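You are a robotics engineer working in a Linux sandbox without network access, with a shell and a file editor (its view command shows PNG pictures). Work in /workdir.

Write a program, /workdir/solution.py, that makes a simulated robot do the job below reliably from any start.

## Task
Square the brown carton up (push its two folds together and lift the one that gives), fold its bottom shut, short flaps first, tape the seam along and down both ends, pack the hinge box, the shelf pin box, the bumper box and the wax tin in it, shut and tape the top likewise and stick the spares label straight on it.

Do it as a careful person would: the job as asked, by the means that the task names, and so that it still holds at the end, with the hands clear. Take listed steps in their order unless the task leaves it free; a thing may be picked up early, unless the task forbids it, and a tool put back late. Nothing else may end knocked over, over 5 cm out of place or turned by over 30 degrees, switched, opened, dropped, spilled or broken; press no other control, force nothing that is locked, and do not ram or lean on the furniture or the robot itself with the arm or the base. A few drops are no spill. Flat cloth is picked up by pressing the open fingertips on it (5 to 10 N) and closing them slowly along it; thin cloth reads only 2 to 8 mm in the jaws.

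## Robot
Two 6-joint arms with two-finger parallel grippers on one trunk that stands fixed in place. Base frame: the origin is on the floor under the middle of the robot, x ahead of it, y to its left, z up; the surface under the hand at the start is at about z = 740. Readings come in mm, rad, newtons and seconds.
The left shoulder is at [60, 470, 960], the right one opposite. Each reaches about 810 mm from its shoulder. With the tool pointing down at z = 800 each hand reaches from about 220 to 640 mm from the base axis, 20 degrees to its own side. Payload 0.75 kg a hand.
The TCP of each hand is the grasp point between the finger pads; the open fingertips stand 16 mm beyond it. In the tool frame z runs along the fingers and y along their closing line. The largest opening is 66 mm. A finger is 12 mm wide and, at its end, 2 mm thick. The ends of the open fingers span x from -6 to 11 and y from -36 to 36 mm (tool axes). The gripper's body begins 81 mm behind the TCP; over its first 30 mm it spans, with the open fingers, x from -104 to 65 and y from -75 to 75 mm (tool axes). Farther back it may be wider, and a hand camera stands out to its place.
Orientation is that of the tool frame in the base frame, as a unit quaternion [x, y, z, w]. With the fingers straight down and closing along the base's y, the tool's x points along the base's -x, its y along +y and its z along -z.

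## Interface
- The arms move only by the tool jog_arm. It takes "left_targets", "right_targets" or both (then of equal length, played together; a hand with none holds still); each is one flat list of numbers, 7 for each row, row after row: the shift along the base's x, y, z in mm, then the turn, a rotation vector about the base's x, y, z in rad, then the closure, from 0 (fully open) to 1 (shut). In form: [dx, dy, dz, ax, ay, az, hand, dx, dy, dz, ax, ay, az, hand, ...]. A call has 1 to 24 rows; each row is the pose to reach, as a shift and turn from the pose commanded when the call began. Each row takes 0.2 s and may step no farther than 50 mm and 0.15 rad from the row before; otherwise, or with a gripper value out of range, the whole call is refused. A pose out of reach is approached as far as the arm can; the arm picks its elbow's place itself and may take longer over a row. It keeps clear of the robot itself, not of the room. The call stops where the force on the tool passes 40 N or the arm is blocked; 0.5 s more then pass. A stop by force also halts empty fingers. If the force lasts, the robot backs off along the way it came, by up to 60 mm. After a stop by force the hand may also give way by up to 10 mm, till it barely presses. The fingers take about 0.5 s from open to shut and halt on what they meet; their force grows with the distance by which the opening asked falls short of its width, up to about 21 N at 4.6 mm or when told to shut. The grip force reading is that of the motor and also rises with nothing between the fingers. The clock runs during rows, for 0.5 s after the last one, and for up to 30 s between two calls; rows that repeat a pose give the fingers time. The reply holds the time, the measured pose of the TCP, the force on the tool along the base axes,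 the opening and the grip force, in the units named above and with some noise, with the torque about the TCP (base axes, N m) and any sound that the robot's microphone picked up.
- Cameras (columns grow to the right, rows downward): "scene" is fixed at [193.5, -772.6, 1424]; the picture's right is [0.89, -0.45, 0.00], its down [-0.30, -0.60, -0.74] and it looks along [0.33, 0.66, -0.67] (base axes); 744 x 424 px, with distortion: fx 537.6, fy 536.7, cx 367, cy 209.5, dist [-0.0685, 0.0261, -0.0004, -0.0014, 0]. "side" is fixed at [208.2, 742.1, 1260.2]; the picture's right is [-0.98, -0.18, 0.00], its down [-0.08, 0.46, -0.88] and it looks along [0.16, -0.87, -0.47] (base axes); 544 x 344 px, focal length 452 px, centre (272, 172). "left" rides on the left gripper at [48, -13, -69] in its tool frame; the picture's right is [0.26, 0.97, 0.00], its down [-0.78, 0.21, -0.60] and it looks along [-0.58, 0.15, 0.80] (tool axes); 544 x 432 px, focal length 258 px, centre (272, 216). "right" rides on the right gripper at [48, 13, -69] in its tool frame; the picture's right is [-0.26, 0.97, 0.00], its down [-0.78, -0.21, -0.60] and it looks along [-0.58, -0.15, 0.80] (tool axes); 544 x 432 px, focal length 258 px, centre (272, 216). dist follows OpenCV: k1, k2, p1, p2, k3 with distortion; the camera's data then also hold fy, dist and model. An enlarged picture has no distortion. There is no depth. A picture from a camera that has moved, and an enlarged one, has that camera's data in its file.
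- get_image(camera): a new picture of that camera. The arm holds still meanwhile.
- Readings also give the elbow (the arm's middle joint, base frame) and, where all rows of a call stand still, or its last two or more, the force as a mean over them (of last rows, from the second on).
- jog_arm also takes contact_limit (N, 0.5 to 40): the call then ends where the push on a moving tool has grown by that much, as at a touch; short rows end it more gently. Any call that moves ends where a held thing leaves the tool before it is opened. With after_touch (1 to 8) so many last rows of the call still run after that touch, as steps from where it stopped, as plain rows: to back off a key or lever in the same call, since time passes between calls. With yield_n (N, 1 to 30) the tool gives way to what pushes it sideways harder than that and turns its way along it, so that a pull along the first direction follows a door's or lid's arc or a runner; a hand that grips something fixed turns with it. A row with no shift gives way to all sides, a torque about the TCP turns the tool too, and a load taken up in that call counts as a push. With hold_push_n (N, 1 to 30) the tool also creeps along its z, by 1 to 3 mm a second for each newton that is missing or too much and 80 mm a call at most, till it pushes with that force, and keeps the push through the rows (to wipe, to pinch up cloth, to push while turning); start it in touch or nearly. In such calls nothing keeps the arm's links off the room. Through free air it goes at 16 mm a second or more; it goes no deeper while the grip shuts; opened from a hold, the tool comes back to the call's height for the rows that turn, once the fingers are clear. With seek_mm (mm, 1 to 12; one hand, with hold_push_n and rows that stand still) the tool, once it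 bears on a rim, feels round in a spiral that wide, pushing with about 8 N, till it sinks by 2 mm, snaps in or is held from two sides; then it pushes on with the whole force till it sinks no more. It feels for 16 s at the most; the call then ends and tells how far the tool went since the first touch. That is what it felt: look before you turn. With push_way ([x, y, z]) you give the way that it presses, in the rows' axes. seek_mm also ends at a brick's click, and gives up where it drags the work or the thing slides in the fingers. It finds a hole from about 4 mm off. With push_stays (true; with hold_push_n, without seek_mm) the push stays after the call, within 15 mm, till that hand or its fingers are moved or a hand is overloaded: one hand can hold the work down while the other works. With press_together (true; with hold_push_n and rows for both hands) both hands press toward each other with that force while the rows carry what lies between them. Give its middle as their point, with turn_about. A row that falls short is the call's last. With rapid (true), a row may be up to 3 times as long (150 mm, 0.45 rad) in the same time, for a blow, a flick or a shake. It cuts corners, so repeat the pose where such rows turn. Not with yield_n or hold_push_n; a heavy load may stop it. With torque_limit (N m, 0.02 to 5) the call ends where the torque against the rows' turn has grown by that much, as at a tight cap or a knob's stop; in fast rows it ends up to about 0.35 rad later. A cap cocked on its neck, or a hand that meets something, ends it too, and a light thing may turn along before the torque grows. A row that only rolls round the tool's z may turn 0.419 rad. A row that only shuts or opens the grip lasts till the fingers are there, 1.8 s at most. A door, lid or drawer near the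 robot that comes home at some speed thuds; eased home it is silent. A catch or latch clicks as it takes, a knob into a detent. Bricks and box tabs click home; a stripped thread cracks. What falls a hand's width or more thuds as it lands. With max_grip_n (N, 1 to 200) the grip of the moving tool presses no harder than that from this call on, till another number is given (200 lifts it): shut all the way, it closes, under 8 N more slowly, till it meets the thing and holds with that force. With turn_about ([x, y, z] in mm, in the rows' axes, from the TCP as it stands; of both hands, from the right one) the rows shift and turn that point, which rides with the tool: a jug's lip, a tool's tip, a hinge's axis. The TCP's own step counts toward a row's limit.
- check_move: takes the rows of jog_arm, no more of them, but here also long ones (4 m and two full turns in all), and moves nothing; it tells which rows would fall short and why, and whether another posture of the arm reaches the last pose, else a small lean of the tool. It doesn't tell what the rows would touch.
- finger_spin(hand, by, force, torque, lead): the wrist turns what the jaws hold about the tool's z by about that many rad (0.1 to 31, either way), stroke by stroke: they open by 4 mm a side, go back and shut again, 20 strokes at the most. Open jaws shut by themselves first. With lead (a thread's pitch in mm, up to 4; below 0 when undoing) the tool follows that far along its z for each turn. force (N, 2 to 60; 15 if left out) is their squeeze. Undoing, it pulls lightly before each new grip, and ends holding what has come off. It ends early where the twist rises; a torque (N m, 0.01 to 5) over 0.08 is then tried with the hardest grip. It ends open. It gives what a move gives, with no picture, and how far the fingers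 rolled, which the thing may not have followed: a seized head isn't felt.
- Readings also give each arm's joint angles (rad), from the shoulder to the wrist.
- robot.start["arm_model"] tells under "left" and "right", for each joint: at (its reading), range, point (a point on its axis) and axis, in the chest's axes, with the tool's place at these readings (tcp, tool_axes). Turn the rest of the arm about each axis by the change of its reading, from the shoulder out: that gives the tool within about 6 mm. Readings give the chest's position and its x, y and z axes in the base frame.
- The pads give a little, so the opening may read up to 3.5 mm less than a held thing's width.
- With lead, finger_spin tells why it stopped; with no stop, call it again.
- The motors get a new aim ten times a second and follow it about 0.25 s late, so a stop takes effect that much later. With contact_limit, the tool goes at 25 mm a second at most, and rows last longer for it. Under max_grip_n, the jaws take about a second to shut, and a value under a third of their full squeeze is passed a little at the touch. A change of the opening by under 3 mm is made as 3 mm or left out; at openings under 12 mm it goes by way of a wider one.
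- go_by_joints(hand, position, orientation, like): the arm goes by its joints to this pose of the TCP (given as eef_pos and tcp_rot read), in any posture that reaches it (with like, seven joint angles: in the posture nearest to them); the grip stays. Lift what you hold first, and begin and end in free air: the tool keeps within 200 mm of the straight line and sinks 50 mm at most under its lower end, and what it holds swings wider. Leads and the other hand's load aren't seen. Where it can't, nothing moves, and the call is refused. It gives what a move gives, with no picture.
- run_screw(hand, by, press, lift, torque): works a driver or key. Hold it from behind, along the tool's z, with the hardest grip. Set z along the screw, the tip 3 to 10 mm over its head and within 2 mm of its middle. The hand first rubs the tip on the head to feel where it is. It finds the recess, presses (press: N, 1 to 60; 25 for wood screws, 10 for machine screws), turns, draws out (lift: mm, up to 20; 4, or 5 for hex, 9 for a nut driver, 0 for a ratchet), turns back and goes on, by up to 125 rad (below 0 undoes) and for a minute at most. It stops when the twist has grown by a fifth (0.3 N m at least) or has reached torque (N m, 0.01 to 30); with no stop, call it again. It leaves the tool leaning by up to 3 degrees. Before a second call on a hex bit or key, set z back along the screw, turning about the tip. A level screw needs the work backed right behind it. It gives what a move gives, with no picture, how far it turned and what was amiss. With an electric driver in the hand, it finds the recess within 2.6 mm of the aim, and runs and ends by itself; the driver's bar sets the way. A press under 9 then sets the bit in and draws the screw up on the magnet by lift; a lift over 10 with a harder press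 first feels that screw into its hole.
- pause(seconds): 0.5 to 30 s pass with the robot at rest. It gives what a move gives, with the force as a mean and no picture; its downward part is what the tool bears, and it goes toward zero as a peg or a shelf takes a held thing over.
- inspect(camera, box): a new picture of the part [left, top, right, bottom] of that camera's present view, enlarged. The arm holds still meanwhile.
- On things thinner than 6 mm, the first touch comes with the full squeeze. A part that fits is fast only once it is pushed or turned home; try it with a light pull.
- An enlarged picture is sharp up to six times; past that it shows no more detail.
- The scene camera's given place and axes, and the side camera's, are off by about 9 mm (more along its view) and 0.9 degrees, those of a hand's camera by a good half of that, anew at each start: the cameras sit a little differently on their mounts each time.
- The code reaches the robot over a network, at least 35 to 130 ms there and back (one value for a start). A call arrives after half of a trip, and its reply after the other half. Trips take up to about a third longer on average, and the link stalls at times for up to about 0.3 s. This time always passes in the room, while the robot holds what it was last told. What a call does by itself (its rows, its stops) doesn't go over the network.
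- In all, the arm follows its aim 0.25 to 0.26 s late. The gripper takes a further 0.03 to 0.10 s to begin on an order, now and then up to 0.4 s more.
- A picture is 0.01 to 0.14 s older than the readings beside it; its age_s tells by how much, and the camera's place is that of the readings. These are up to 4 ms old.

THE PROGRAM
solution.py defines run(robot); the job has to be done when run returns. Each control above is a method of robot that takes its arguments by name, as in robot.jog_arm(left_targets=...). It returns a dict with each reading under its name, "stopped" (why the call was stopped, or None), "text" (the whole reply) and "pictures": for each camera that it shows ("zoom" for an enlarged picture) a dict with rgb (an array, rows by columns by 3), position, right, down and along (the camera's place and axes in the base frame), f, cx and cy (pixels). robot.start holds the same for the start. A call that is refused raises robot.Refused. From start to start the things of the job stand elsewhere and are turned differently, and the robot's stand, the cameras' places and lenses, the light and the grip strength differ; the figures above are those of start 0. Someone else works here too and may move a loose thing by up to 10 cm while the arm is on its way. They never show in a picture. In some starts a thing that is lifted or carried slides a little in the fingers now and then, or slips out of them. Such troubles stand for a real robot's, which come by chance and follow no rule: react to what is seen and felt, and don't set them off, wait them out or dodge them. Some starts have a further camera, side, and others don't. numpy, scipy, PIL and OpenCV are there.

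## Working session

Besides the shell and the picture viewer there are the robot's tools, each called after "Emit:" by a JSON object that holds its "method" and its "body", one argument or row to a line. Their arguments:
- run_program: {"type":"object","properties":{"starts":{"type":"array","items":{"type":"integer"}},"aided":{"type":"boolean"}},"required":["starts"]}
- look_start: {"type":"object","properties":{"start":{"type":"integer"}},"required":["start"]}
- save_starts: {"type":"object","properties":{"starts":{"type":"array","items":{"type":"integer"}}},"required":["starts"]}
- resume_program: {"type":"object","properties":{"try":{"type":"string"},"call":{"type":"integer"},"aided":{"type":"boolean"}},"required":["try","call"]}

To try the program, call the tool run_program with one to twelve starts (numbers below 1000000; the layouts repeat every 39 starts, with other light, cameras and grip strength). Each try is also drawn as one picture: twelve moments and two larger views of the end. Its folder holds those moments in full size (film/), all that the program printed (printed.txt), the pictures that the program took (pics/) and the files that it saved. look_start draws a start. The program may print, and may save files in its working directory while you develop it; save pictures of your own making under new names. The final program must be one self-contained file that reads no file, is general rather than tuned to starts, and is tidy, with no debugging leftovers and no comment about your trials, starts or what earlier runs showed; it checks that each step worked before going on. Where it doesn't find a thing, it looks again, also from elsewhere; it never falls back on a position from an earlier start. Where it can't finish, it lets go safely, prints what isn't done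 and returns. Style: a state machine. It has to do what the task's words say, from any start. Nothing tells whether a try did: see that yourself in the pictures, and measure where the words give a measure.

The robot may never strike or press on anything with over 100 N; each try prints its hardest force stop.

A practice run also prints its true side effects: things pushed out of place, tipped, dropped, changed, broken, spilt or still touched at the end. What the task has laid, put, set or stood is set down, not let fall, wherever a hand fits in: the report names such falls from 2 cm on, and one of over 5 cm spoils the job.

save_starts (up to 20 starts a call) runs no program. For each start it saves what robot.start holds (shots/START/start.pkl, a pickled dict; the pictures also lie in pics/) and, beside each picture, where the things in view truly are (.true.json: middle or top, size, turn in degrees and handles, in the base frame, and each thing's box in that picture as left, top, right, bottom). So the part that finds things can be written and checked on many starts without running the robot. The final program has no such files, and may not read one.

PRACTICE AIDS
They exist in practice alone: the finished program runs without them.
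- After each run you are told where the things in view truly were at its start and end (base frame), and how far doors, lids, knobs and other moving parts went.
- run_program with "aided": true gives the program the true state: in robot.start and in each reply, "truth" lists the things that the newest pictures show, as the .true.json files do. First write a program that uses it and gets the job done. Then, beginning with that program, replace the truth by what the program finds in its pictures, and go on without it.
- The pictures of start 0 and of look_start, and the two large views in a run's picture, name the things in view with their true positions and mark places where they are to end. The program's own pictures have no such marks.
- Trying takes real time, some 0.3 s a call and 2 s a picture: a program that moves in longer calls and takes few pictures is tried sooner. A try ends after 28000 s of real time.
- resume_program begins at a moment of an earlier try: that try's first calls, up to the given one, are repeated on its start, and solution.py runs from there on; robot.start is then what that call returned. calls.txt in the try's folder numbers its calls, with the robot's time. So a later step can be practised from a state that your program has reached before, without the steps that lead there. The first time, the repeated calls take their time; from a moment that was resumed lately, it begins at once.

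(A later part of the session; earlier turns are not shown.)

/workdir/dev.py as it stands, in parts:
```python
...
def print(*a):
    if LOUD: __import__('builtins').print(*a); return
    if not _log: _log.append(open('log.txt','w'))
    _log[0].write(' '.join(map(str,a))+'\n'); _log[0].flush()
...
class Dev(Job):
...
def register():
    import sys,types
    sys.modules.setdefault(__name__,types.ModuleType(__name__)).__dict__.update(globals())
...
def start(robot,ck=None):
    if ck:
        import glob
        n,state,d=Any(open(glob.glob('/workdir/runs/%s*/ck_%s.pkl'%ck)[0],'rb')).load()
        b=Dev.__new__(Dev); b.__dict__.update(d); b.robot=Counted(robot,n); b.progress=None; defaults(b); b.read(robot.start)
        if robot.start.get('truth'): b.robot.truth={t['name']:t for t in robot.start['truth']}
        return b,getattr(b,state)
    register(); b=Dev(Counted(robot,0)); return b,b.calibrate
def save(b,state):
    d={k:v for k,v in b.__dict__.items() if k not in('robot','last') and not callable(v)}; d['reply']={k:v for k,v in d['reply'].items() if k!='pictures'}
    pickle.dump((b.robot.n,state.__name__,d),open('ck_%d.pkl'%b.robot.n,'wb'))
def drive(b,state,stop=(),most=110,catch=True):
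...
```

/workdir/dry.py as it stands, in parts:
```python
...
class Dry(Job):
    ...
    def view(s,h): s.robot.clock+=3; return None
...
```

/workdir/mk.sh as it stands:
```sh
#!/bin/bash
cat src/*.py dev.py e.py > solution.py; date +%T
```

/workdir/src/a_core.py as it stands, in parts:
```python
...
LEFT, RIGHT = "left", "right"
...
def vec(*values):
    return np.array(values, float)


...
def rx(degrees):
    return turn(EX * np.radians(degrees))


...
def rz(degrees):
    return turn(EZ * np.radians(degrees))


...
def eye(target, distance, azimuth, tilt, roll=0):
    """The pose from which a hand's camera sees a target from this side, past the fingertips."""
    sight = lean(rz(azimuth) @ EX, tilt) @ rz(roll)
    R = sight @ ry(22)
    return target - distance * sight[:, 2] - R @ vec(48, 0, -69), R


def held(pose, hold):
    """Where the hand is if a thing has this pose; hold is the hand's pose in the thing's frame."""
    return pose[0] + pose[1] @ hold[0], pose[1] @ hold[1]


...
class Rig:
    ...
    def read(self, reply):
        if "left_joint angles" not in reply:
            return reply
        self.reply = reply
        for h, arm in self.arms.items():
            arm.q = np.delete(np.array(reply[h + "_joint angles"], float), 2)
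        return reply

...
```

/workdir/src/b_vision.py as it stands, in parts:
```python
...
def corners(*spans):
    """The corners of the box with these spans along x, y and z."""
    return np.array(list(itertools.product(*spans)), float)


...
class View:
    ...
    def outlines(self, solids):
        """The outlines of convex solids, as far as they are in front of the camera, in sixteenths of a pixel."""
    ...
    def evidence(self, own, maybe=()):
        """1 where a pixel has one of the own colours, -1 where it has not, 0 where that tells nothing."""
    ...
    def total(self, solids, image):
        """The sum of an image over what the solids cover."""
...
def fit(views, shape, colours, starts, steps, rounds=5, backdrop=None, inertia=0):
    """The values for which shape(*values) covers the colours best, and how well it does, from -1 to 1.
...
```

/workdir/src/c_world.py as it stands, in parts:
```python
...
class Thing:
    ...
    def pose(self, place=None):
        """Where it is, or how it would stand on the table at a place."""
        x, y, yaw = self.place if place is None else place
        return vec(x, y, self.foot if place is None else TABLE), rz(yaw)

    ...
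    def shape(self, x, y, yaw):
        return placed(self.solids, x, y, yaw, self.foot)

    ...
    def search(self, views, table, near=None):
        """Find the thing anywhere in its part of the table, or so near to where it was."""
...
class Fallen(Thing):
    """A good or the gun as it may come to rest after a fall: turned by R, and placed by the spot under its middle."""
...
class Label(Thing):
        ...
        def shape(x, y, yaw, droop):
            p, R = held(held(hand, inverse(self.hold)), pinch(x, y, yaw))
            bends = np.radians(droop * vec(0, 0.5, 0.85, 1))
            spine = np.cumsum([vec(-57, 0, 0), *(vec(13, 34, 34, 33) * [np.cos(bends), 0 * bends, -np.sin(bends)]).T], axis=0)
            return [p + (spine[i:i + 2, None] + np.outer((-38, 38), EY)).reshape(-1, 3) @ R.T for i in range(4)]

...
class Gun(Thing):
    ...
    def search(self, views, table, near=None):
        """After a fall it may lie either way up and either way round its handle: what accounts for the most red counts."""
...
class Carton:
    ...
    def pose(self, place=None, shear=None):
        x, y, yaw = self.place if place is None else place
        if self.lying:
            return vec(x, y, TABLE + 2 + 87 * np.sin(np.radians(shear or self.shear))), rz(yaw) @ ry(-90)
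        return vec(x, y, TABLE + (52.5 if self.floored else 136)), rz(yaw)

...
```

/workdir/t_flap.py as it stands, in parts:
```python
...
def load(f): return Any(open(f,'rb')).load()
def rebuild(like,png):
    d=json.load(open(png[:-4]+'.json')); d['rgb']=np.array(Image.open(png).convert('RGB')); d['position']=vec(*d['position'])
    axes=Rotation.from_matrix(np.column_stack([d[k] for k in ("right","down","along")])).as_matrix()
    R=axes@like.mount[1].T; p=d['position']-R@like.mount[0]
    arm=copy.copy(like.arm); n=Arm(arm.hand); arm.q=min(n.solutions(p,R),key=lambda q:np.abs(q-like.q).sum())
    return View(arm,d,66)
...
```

View /workdir/v/a.png

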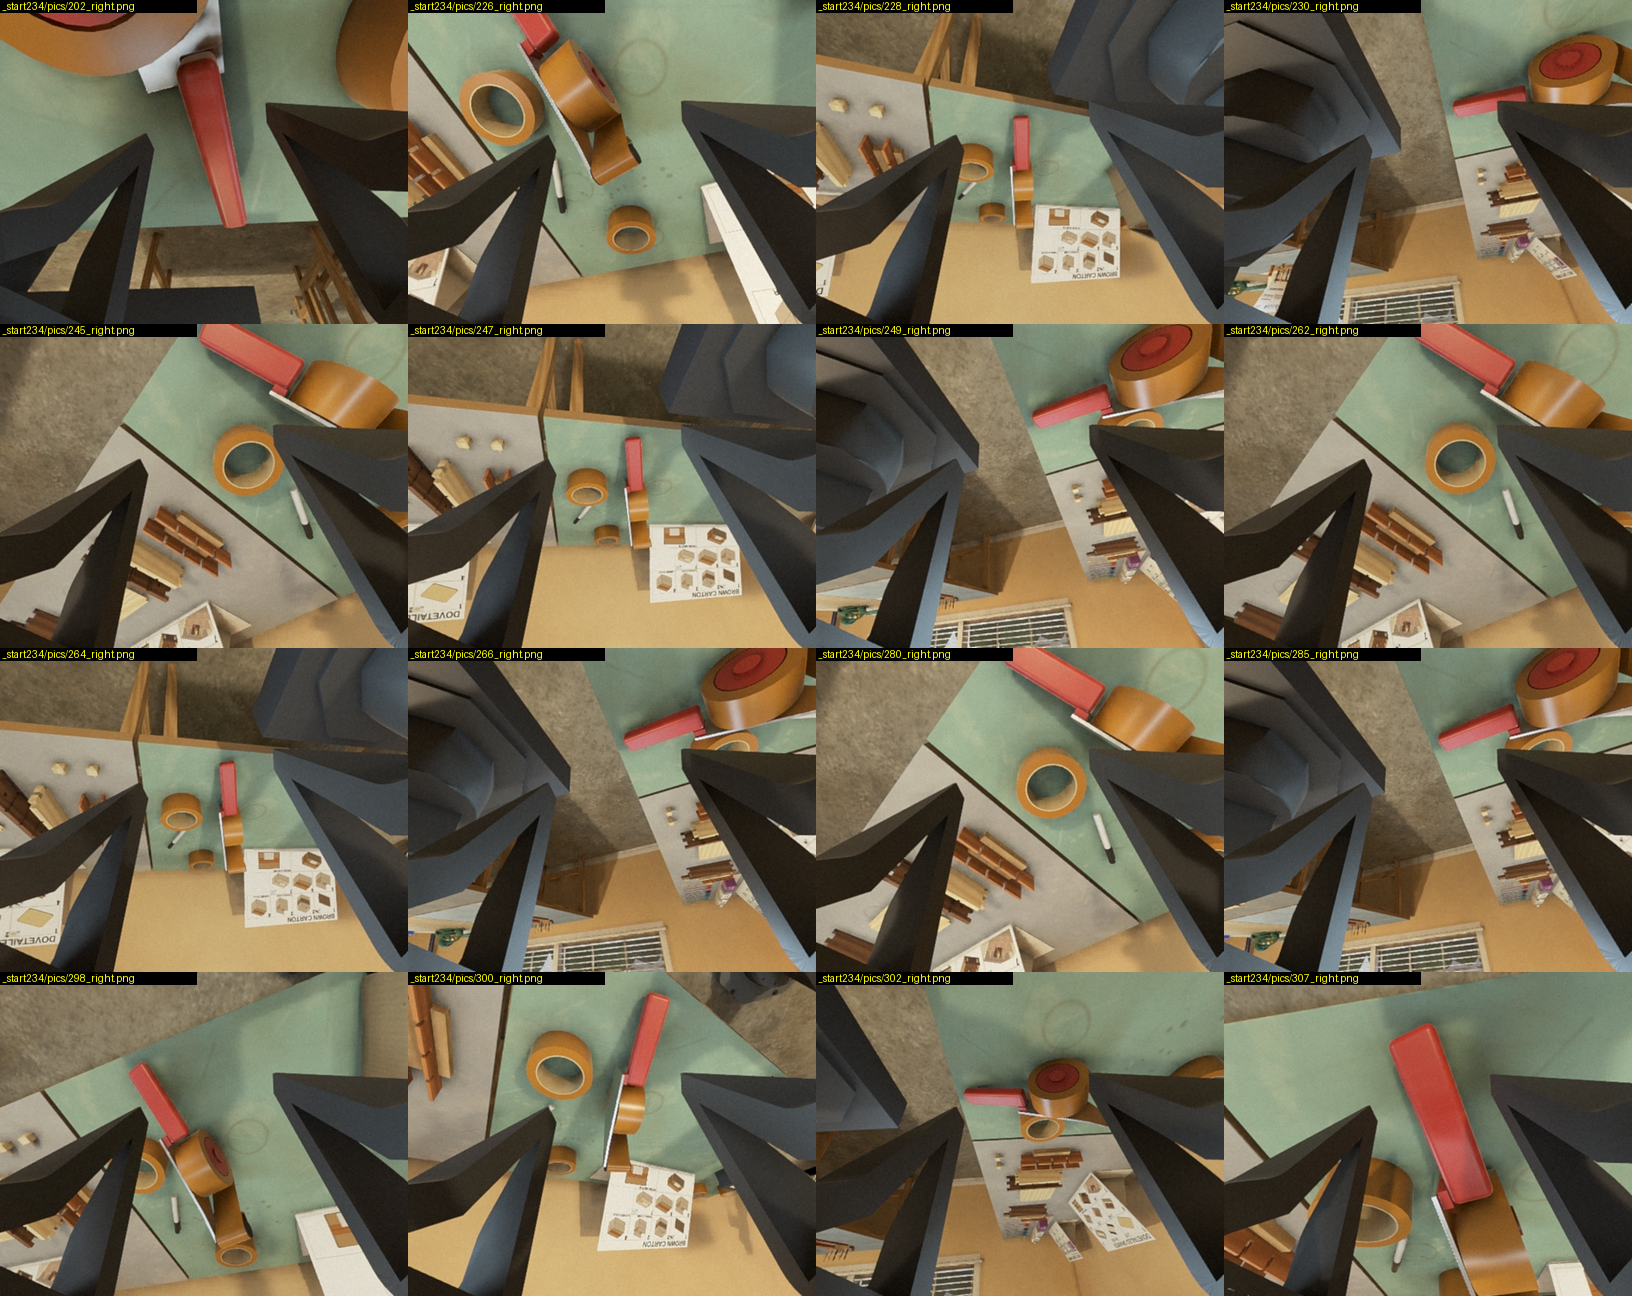

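```bash
cd /workdir && cat t_flap.py; cat src/b_vision.py
```

```text
import sys,json,glob
sys.argv[:1]=['x']
exec(open('solution.py').read().replace('def run(robot)','def run_(robot)'))
from PIL import Image
def load(f): return Any(open(f,'rb')).load()
def rebuild(like,png):
    d=json.load(open(png[:-4]+'.json')); d['rgb']=np.array(Image.open(png).convert('RGB')); d['position']=vec(*d['position'])
    axes=Rotation.from_matrix(np.column_stack([d[k] for k in ("right","down","along")])).as_matrix()
    R=axes@like.mount[1].T; p=d['position']-R@like.mount[0]
    arm=copy.copy(like.arm); n=Arm(arm.hand); arm.q=min(n.solutions(p,R),key=lambda q:np.abs(q-like.q).sum())
    return View(arm,d,66)
def show(views,c,table,name):
    o=[]
    for v in views:
        e=v.evidence(*c.COLOURS)*v.paint([table.top]); im=v.rgb.copy(); E=np.dstack([(127+127*e).astype(np.uint8)]*3)
        for ol in v.outlines([b.points() for b in c.boxes()]):
            for I in (im,E): cv2.polylines(I,[ol],True,(255,0,0),1,shift=4)
        o.append(np.hstack([im,E]))
    Image.fromarray(np.vstack(o)).save(name)


# ------------------------------------------------------------------ pictures

def corners(*spans):
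    """The corners of the box with these spans along x, y and z."""
    return np.array(list(itertools.product(*spans)), float)


def drum(x, y, radius, heights):
    """Points round an upright cylinder."""
    return np.array([(x + radius * np.cos(a), y + radius * np.sin(a), z)
                     for a in np.linspace(0, 2 * np.pi, 24, endpoint=False) for z in heights])


def finger(opening, side):
    """Points that enclose one finger, in the tool frame."""
    inner = side * opening / 2
    return np.vstack([corners((-3, 10), (inner, inner + side * 3), (16,)),
                      corners((-36, 25), (inner, inner + side * 38), (-62,))])


SHADES = (  # colour, and the mean and spread of warmth and of distance from green, against the table's
    ("table", (0.03, 0.0), (0.11, 0.04)), ("grey", (0.01, 0.165), (0.09, 0.04)), ("card", (0.35, 0.14), (0.09, 0.045)),
    ("tape", (0.8, 0.07), (0.13, 0.08)), ("tape", (1.22, -0.02), (0.15, 0.07)),
    ("yellow", (1.15, -0.5), (0.3, 0.15)), ("yellow", (0.55, -0.17), (0.13, 0.06)),
    ("blue", (-0.55, 0.17), (0.13, 0.09)), ("red", (0.55, 0.72), (0.2, 0.15)), ("green", (-0.02, -0.4), (0.15, 0.08)))


class View:
    """A picture of a hand camera, placed by the arm's calibration."""

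    def __init__(self, arm, picture, opening):
        self.arm, self.q, self.opening = arm, arm.q, opening
        self.rgb, self.f, self.centre = picture["rgb"], picture["f"], vec(picture["cx"], picture["cy"]) - 0.5
        p, R = arm.chain(arm.q)[:2]
        axes = Rotation.from_matrix(np.column_stack([picture[k] for k in ("right", "down", "along")])).as_matrix()
        self.mount = R.T @ (picture["position"] - p), R.T @ axes
        self.settle()

    def placed(self, errors):
        p, R = self.arm.pose(self.q, errors)
        return p + R @ (self.mount[0] + errors[12:15]), R @ turn(errors[15:18]) @ self.mount[1]

    def settle(self):
        """Take the arm's present calibration over."""
        self.at, self.axes = self.placed(self.arm.errors)
        self.shares, self.known = None, {}
        p, R = self.arm.pose(self.q)
        self.hidden = cv2.dilate(self.paint([p + finger(self.opening, s) @ R.T for s in (1, -1)]), np.ones((15, 15))) > 0

    def project(self, points):
        local = (points - self.at) @ self.axes
        return self.centre + self.f * local[..., :2] / np.maximum(local[..., 2:], 5)

    def rays(self, pixels):
        """Unit directions in the camera's own axes."""
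        local = np.insert((pixels - self.centre) / self.f, 2, 1, axis=-1)
        return local / np.linalg.norm(local, axis=-1, keepdims=True)

    def outlines(self, solids):
        """The outlines of convex solids, as far as they are in front of the camera, in sixteenths of a pixel."""
        for points in solids:
            depth = (points - self.at) @ self.axes[:, 2] - 10
            if depth.max() <= 0:
                continue
            if depth.min() < 0:
                near, far = points[depth <= 0], points[depth > 0, None]
                share = depth[depth > 0, None] / (depth[depth > 0, None] - depth[depth <= 0])
                points = np.vstack([far[:, 0], (far + share[..., None] * (near - far)).reshape(-1, 3)])
            yield cv2.convexHull((self.project(points) * 16).round().astype(np.int32))

    def paint(self, solids):
        """A mask of what these convex solids cover."""
        mask = np.zeros(self.rgb.shape[:2], np.uint8)
        for outline in self.outlines(solids):
            cv2.fillConvexPoly(mask, outline, 1, shift=4)
        return mask

    def tones(self):
        """For each pixel: how warm it is, how far from green, and how bright, all as logarithms."""
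        r, g, b = np.moveaxis(np.log(cv2.GaussianBlur(self.rgb.astype(np.float32), (0, 0), 0.8) + 6), 2, 0)
        r = r + np.interp(r, np.log((250, 258)), (0, 0.1)).astype(np.float32)  # red at the top of its range is brighter than it reads
        return np.dstack([0.6 * (r - g) - 0.8 * (b - g), 0.8 * (r - g) + 0.6 * (b - g), (r + g + b) / 3])

    def evidence(self, own, maybe=()):
        """1 where a pixel has one of the own colours, -1 where it has not, 0 where that tells nothing."""
        if self.shares is None:
            tones = self.tones() - self.arm.table_tone
            cost = np.array([(((tones[..., :2] - mean) / spread) ** 2).sum(2) for _, mean, spread in SHADES], np.float32)
            odds, self.shares = np.exp((cost.min(0) - cost) / 2), {}
            for (colour, *_), share in zip(SHADES, (odds / odds.sum(0)).astype(np.float16)):
                self.shares[colour] = self.shares.get(colour, 0) + share
            grey, bright = self.shares.pop("grey"), np.clip(tones[..., 2] / 0.2 + 0.5, 0, 1)
            pale = bright * np.clip((tones[..., :2] - (0.06, 0.05)) / (0.08, 0.04), 0, 1).prod(2)  # card in full light
            self.shares.update(white=grey * bright, dark=grey * (1 - bright),
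                               card=self.shares["card"] + pale * (grey + self.shares["table"]))
            self.lit = np.clip((tones[..., 2] + 1.9) / 0.4, 0, 1) * ~self.hidden
        if (own, maybe) not in self.known:
            plus, zero = (sum(self.shares[c].astype(np.float32) for c in group) for group in (own, maybe))
            glare = (self.rgb >= (250, 225, 0)).all(2) & ("white" in maybe)  # it hides a colour as white print does
            self.known[own, maybe] = (np.maximum(2 * plus + zero - 1, glare - 1.0) * self.lit).astype(np.float32)
        return self.known[own, maybe]

    def total(self, solids, image):
        """The sum of an image over what the solids cover."""
        outlines = list(self.outlines(solids))
        if not outlines:
            return 0.0
        points = np.vstack(outlines)[:, 0] // 16
        low = np.maximum(points.min(0) - 1, 0)
        part = image[low[1]:max(points[:, 1].max() + 2, 0), low[0]:max(points[:, 0].max() + 2, 0)]
        if not part.size:
            return 0.0
        mask = np.zeros(part.shape, np.uint8)
        for outline in outlines:
            cv2.fillConvexPoly(mask, outline - low * 16, 1, shift=4)
        return cv2.mean(part, mask)[0] * cv2.countNonZero(mask)

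    def from_above(self, image, grid):
        """An image of this view resampled at a grid of points; zero where they are not seen."""
        pixels = self.project(grid).astype(np.float32)
        pixels[(grid - self.at) @ self.axes[:, 2] < 50] = -99
        return cv2.remap(image, pixels, None, cv2.INTER_LINEAR)


def level_grid(xs, ys, z):
    return np.dstack([*np.meshgrid(xs, ys, indexing="ij"), np.full((len(xs), len(ys)), z)])


# --------------------------------------------------------------- calibration

def features(view):
    """Pixels and descriptors of features, found in the picture as it is and as seen from above."""
    sift, pitch = cv2.SIFT_create(contrastThreshold=0.012), 0.8
    grey, clear = cv2.cvtColor(view.rgb, cv2.COLOR_RGB2GRAY), (~view.hidden).astype(np.uint8)
    grid = level_grid(np.arange(200, 820, pitch), np.arange(-600, 400, pitch), TABLE + 10)
    near = np.linalg.norm(grid - view.at, axis=2) < 600
    pixels, descriptors = [], []
    for flat in (False, True):
        image, mask = grey, clear
        if flat:
            image, mask = view.from_above(grey, grid), cv2.erode(view.from_above(clear, grid) * near, np.ones((9, 9)))
        points, found = sift.detectAndCompute(image, mask)
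        if points:
            spots = np.array([point.pt for point in points]) - 0.25
            pixels.append(view.project(grid[0, 0] + pitch * spots[:, ::-1] @ np.eye(2, 3)) if flat else spots)
            descriptors.append(np.sqrt(found / found.sum(1, keepdims=True)))
    return (np.vstack(pixels), np.vstack(descriptors)) if pixels else None


def matches(views):
    """Features seen twice: the two views' numbers and the two pixels of each."""
    found, rows = [features(view) for view in views], []
    for i, j in itertools.combinations([k for k, f in enumerate(found) if f and len(f[0]) > 20], 2):
        likeness = found[i][1] @ found[j][1].T
        best = likeness.argmax(1)
        second, first = (1 - np.partition(likeness, -2, 1)[:, -2:]).T
        keep = (first < 0.64 * second) & (likeness.argmax(0)[best] == np.arange(len(best)))
        a, b = found[i][0][keep], found[j][0][best[keep]]
        if len(a) >= 12:
            flat = [(u - views[k].centre) / views[k].f for k, u in ((i, a), (j, b))]
            fits = cv2.findEssentialMat(*flat, np.eye(3), cv2.RANSAC, 0.999, 1.5 / views[i].f)[1]
            if fits is not None and fits.sum() >= 12:
                rows += [(i, j, *u, *v) for u, v, ok in zip(a, b, fits.ravel()) if ok]
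    rows = np.array(rows).reshape(-1, 6)
    return rows[:, :2].astype(int), rows[:, 2:].reshape(-1, 2, 2)


def calibrate(views):
    """Find the errors of both arms from what their cameras saw twice; returns the points seen."""
    pairs, pixels = matches(views)
    if len(pairs) < 600:
        raise Failure("the cameras see too little to calibrate the arms")
    spread = np.repeat([0.012, 0.05, 2.5, 0.009, 6.0, 0.011], 3)
    rays, owners = views[0].rays(pixels), [HANDS.index(view.arm.hand) for view in views]

    def sights(x):
        errors = x.reshape(2, -1) * spread
        at, axes = map(np.array, zip(*[view.placed(errors[k]) for view, k in zip(views, owners)]))
        return at[pairs], np.einsum("nkij,nkj->nki", axes[pairs], rays)

    def misses(x):
        at, way = sights(x)
        base = at[:, 1] - at[:, 0]
        return (views[0].f * (np.cross(way[:, 0], way[:, 1]) * base).sum(1)
                / np.linalg.norm(np.cross(base[:, None], way), axis=(1, 2)))

    x = np.zeros(36)
    for scale in (30, 20, 20, 10, 10, 5, 5, 3, 2, 2, 1, 1, 1, 0.7, 0.7):
        miss = misses(x)
        slopes = np.array([misses(x + 1e-4 * d) - miss for d in np.eye(36)]) / 1e-4
        weights = 0.5 / (1 + (miss / scale) ** 2) ** 2 / scale ** 2
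        x = x - np.linalg.solve(slopes * weights @ slopes.T + np.eye(36), slopes @ (weights * miss) + x)
    good = np.abs(misses(x)) < 1
    if good.mean() < 0.5:
        raise Failure("the calibration of the arms does not fit the pictures")
    for view, k in zip(views, owners):
        view.arm.errors = x.reshape(2, -1)[k] * spread
        view.settle()
    at, way = (a[good] for a in sights(x))
    wide = (way[:, 0] * way[:, 1]).sum(1) < np.cos(0.3)
    across = np.eye(3) - way[wide, :, :, None] * way[wide, :, None, :]
    return np.linalg.solve(across.sum(1), np.einsum("nkij,nkj->ni", across, at[wide])[..., None])[..., 0]


def table_tone(views):
    """The colour of the table as this camera renders it."""
    patch = [corners((260, 600), (-550, 300), (TABLE,))]
    tones = np.vstack([view.tones()[(view.paint(patch) > 0) & ~view.hidden][::7] for view in views])
    tone = vec(0.03, -0.16, 0)
    for _ in range(5):
        tone = np.median(tones[(np.abs(tones - tone)[:, :2] < (0.2, 0.06)).all(1)], axis=0)
    return tone.astype(np.float32)


# ------------------------------------------------------------ finding things

def placed(solids, x, y, yaw, z=TABLE):
    """Solids given about their foot, put at a place."""
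    R = rz(yaw)
    return [vec(x, y, z) + points @ R.T for points in solids]


def climb(score, start, steps, rounds=5):
    """Pattern search for the top of a score; the steps halve in each round."""
    x, steps = np.array(start, float), np.array(steps, float)
    best = score(x)
    for _ in range(rounds):
        for _ in range(12):
            before = x
            for step in np.diag(steps)[steps > 0]:
                for trial in (x + step, x - step):
                    if (value := score(trial)) > best:
                        x, best = trial, value
                        break
            if x is before:
                break
            if (value := score(2 * x - before)) > best:
                x, best = 2 * x - before, value
        steps = steps / 2
    return x, best


def fit(views, shape, colours, starts, steps, rounds=5, backdrop=None, inertia=0):
    """The values for which shape(*values) covers the colours best, and how well it does, from -1 to 1.

    With a backdrop, only the pixels in front of that solid count.
    inertia: how many pixels it takes to draw a value one unit away from the first start."""
    images = [view.evidence(*colours) * (1 if backdrop is None else view.paint([backdrop])) for view in views]

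    def score(values):
        solids, drift = shape(*values), np.minimum(np.abs(values - expected), 70)
        return sum(view.total(solids, image) for view, image in zip(views, images)) - (inertia * drift).sum()

    expected = vec(*starts[0])
    starts = sorted(np.array(starts, float), key=score, reverse=True)[:3]
    rough = max((climb(score, start, steps, 2) for start in starts), key=lambda result: result[1])[0]
    values, best = climb(score, rough, np.array(steps) / 4, rounds - 2)
    seen = sum(view.total(shape(*values), np.abs(image)) for view, image in zip(views, images))
    return values, best / max(seen, 150)


def likely_places(views, solids, colours, yaws, region):
    """For each yaw, the place within the region where the top of a thing matches the pictures best."""
    pitch, top = 4.0, max(points[:, 2].max() for points in solids)
    grid = level_grid(np.arange(60, 860, pitch), np.arange(-860, 620, pitch), TABLE + top)
    plan = sum(view.from_above(view.evidence(*colours), grid) for view in views)
    plan /= 0.5 + sum(view.from_above(np.abs(view.evidence(*colours)), grid) for view in views)
    allowed = region(grid[..., :2])
    reach = int(max(np.hypot(*points[:, :2].T).max() for points in solids) / pitch) + 1
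    places = []
    for yaw in yaws:
        kernel = np.zeros((2 * reach + 1,) * 2, np.float32)
        for points in solids:
            outline = ((points @ rz(yaw).T)[:, 1::-1] / pitch + reach).round().astype(np.int32)
            cv2.fillConvexPoly(kernel, cv2.convexHull(outline), 1)
        match = np.where(allowed, cv2.filter2D(plan, -1, kernel, borderType=cv2.BORDER_CONSTANT), -np.inf)
        places.append((*grid.reshape(-1, 3)[match.argmax(), :2], yaw))
    return places
```

```bash
cd /workdir && cat > e.py <<'EOF'
def run(robot):
    b,s=start(robot)
    drive(b,s,stop=('lay_tape',),most=40)
    print('END failures',dict(+b.failures))
EOF
./mk.sh; ls runs/*/rest_*.pkl | head -30; ls -d runs/*start234 runs/*start78 runs/*_start0 2>/dev/null | tail; cat t12.py | head -30
```

```text
03:17:43
runs/130_start200/rest_471.pkl
runs/130_start200/rest_488.pkl
runs/130_start200/rest_506.pkl
runs/131_start200/rest_531.pkl
runs/131_start200/rest_548.pkl
runs/131_start200/rest_572.pkl
runs/131_start200/rest_598.pkl
runs/132_start205/rest_238.pkl
runs/132_start205/rest_259.pkl
runs/134_start205/rest_242.pkl
runs/134_start205/rest_262.pkl
runs/134_start205/rest_283.pkl
runs/100_start0
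runs/101_start0
runs/102_start0
runs/103_start0
runs/104_start0
runs/105_start0
runs/106_start0
runs/107_start0
runs/123_start78
runs/142_start234
import sys; A=sys.argv[1:]; sys.argv=['x']; exec(open('/workdir/dry.py').read())
b,st=load('119_start62/66')
g=b.goods[3]
boxes=b.obstacles(g,b.flat)
res=[]
for pitch,roll,skew,x,yaw in itertools.product((-22,-27,-33,25,30,36,43),(0,12,-12,20),(0,10,20),(0,24),(0,180)):
    R=rz(yaw+skew)@rx(roll)@lean(-EX,pitch)
    lowest=(finger_points(g.size[1])@R.T)[:,2].min()
    for deep in (0,1):
        z=max(g.size[2]-12,5-lowest)
        if deep:
            tips=(corners((-3,10),(-24,24),(16,))@R.T)[:,2]
            z=max(z,g.size[2]-8-tips.reshape(2,2).mean(0).max())
        hold=vec(x,0,z),R
        w=b.approach(g,hold); m0=b.rate(LEFT,w)[0]
        if m0>0: res.append((round(float(b.rate(LEFT,w,boxes,0)[0]),2),round(float(m0),2),pitch,roll,skew,x,yaw,round(float(z)),deep))
for r in sorted(res,reverse=True)[:25]: print(r)
```

Emit:
{"method": "run_program", "body": {
  "starts": [234],
  "aided": true
}}

```text
start 234: the program ran to its end; ended at 367 s after 173 calls; force stops 0; side effects: spares back bottom is still touched; spares front bottom is still touched; spares gun is still touched; picture: runs/145_start234/film.png
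truly, at the start (base frame, mm): brown carton middle [460.0, -98.0, 742.0], turned -90.0 degrees; hinge box middle [367.0, 90.0, 760.0], turned -70.0 degrees; brown carton inside top [415.0, -98.0, 828.0], turned -90.0 degrees; shelf pin box middle [328.0, 222.0, 755.0], turned 138.0 degrees; bumper box middle [453.0, 215.0, 752.0], turned 140.0 degrees; wax tin middle [465.0, 92.0, 757.0], turned -99.0 degrees; spares label middle [605.0, 142.0, 815.0], turned -90.0 degrees; brown carton left bottom flap middle [370.0, -63.0, 749.0], turned to 0.0 degrees (shut 90.0, open 0.0); label feeder middle [631.0, 142.0, 777.0], turned -90.0 degrees; brown carton left wall middle [460.0, -63.0, 749.0], turned to 2.0 degrees (shut 90.0, open 0.0); brown carton front bottom flap middle [366.0, -98.0, 742.0], turned to 0.0 degrees (shut 90.0, open 0.0); brown carton left top flap middle [550.0, -63.0, 749.0], turned to 0.0 degrees (shut 90.0, open 0.0); brown carton front top flap middle [554.0, -98.0, 742.0], turned to 0.0 degrees (shut 90.0, open 0.0); brown carton back bottom flap middle [366.0, -268.0, 752.0], turned to 0.0 degrees (shut 90.0, open 0.0); brown carton right bottom flap middle [370.0, -303.0, 745.0], turned to -0.0 degrees (shut 90.0, open 0.0); brown carton back wall middle [460.0, -268.0, 752.0], turned to 178.0 degrees (shut 90.0, open 0.0)
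truly, at the end (base frame, mm): brown carton middle [287.0, -156.0, 876.0], turned -89.0 degrees; hinge box middle [371.0, 284.0, 760.0], turned -61.0 degrees; brown carton inside top [374.0, -154.0, 921.0], turned -89.0 degrees; shelf pin box middle [328.0, 222.0, 755.0], turned 138.0 degrees; bumper box middle [453.0, 215.0, 752.0], turned 140.0 degrees; wax tin middle [522.0, 268.0, 757.0], turned -99.0 degrees; spares label middle [605.0, 142.0, 815.0], turned -90.0 degrees; brown carton left bottom flap middle [374.0, -72.0, 921.0], turned to 93.4 degrees (shut 90.0, open 0.0); brown carton back bottom flap middle [417.0, -147.0, 927.0], turned to 90.0 degrees (shut 90.0, open 0.0); red tape gun middle [547.0, -514.0, 931.0], turned 11.0 degrees; brown carton front bottom flap middle [330.0, -155.0, 927.0], turned to 90.3 degrees (shut 90.0, open 0.0); brown carton left wall middle [371.0, -29.0, 876.0], turned to 92.1 degrees (shut 90.0, open 0.0); brown carton back wall middle [460.0, -146.0, 876.0], turned to 87.9 degrees (shut 90.0, open 0.0); brown carton right bottom flap middle [374.0, -230.0, 921.0], turned to 92.4 degrees (shut 90.0, open 0.0); brown carton left top flap middle [371.0, -29.0, 787.0], turned to 0.0 degrees (shut 90.0, open 0.0); brown carton back top flap middle [460.0, -146.0, 783.0], turned to 1.0 degrees (shut 90.0, open 0.0)
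truly, parts that move: brown carton left bottom flap turns from 90 (shut) to 0 (open) degrees: 0 at the start, 0 to 153.2 on the way, 93.4 at the end; brown carton left wall turns from 90 (shut) to 0 (open) degrees: 2 at the start, 2 to 135 on the way, 92.1 at the end; brown carton front bottom flap turns from 90 (shut) to 0 (open) degrees: 0 at the start, 0 to 90.3 on the way, 90.3 at the end; brown carton left top flap turns from 90 (shut) to 0 (open) degrees: 0 at the start, 0 to 0 on the way, 0 at the end; brown carton front top flap turns from 90 (shut) to 0 (open) degrees: 0 at the start, 0 to 1.6 on the way, 0.1 at the end; brown carton back bottom flap turns from 90 (shut) to 0 (open) degrees: 0 at the start, 0 to 90.2 on the way, 90 at the end; brown carton right bottom flap turns from 90 (shut) to 0 (open) degrees: -0 at the start, -0 to 151.8 on the way, 92.4 at the end; brown carton back wall turns from 90 (shut) to 0 (open) degrees: 178 at the start, 45 to 178 on the way, 87.9 at the end
```

```bash
cd /workdir && ls runs/145_start234 | tr '\n' ' '; sed -n 168,200p runs/142_start234/calls.txt | tr '\n' ';'; cat > t16.py <<'EOF'
exec(open('t_flap.py').read())
import time
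register()
R='runs/145_start234/'
ck=sorted(glob.glob(R+'ck_*.pkl'),key=lambda f:int(f.split('_')[-1][:-4]))
n,state,d=load(ck[-2]); print(n,state)
b=Dev.__new__(Dev); b.__dict__.update(d)
like=[v for v in load(sorted(glob.glob(R+'see_*.pkl'))[0])[0] if v.arm.hand==RIGHT][0]
like.q=vec(0,0,1.6,0,1.4,0)
def V(*ns): return [rebuild(like,'runs/142_start234/pics/%03d_right.png'%k) for k in ns]
def outline(views,things,name):
    o=[]
    for v in views:
        im=v.rgb.copy()
        for sol,col in things:
            for ol in v.outlines(sol): cv2.polylines(im,[ol],True,col,1,shift=4)
        o.append(im)
    return np.hstack(o)
if __name__=='__main__':
  g=b.gun; g.astray=True; print(g.place); rows=[]
  for f,r in ((226,(228,230)),(245,(247,249)),(298,(300,302))):
    if f==298: g.place=vec(436,-569,16)
    print(g.search(V(f),b.table,near=280),g.place,g.upturned)
    views=V(*r); t=time.time()
    x,y,_=held(g.pose(),(g.middle,np.eye(3)))[0]
    for name,Rr in [('flat',np.eye(3)),('over',rx(180))]+[(s,rx(90)@rz(-90-s)) for s in (111,40,-90,-97)]:
        rest=Fallen(g,Rr); shifts=np.linspace(-1,1,7)*g.bulk[0].half[0]*1.5
        rest.place,q=fit(views,rest.shape,rest.colours,corners(x+shifts,y+shifts,rest.yaws),(8,8,8))
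        print('  ',name,rest.place,'%.2f'%q,round(sum(view.total(rest.shape(*rest.place),view.evidence(*rest.colours)) for view in views)))
    rows.append(outline(V(f)+views,[(g.shape(*g.place),(0,0,255)),(rest.shape(*rest.place),(0,255,0))],''))
  Image.fromarray(np.vstack(rows)).save('v/a.png')
EOF
python3 t16.py
```

```text
calls.txt ck_100.pkl ck_104.pkl ck_118.pkl ck_122.pkl ck_132.pkl ck_135.pkl ck_142.pkl ck_145.pkl ck_156.pkl ck_158.pkl ck_173.pkl ck_47.pkl ck_65.pkl ck_84.pkl ck_87.pkl film film.png log.txt pics printed.txt see_104.pkl see_122.pkl see_135.pkl see_145.pkl see_158.pkl solution.py top_158.png trace.txt 168 358.7 s jog_arm;169 359.7 s jog_arm;170 360.0 s get_image;171 361.2 s jog_arm;172 362.2 s jog_arm;173 363.5 s jog_arm;174 365.9 s jog_arm;175 369.5 s jog_arm;176 372.8 s jog_arm;177 373.8 s jog_arm;178 375.7 s jog_arm;179 376.8 s jog_arm;180 378.4 s pause;181 379.4 s jog_arm;182 381.1 s jog_arm;183 382.1 s jog_arm;184 383.3 s jog_arm;185 387.9 s jog_arm;186 393.4 s jog_arm;187 396.6 s jog_arm;188 396.8 s get_image;189 396.9 s get_image;190 401.1 s jog_arm;191 404.5 s jog_arm;192 404.6 s get_image;193 408.8 s jog_arm;194 408.9 s get_image;195 414.1 s jog_arm;196 414.2 s get_image;197 417.5 s jog_arm;198 419.3 s jog_arm;199 420.3 s jog_arm;200 425.8 s jog_arm;158 fetch_gun
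[ 480.3 -526.2   10.8]
True [ 270.9 -610.9  180. ] False
   flat [ 117.2 -542.1   25. ] -1.00 -557
   over [ 363.7 -605.9  211. ] 0.17 1785
   111 [ 371.2 -597.9   17. ] 0.40 3278
   40 [ 141.7 -527.1   60. ] -1.00 -193
   -90 [ 379.2 -592.6  195.5] 0.43 3635
   -97 [ 378.2 -595.1  195.5] 0.46 3530
True [ 447.7 -534.5  381.5] True
   flat [ 496.5 -569.4    0. ] 0.69 11258
   over [ 518.5 -565.7   21. ] 0.68 10419
   111 [ 482.2 -554.7  196.5] 0.79 13989
   40 [ 476.2 -544.2   25.5] 0.55 9032
   -90 [ 478.2 -548.7   19.5] 0.66 12433
   -97 [ 474.2 -545.7   22. ] 0.65 12644
True [ 442.5 -559.5   10. ] False
   flat [ 484.1 -569.4    0.5] 0.31 4179
   over [ 485.4 -583.4   16.5] 0.35 4692
   111 [ 481.9 -556.6  196.5] 0.61 8222
   40 [ 482.9 -547.1   36. ] 0.10 978
   -90 [ 481.6 -549.1   21. ] 0.48 6645
   -97 [ 473.9 -543.1   23.5] 0.49 6861
```

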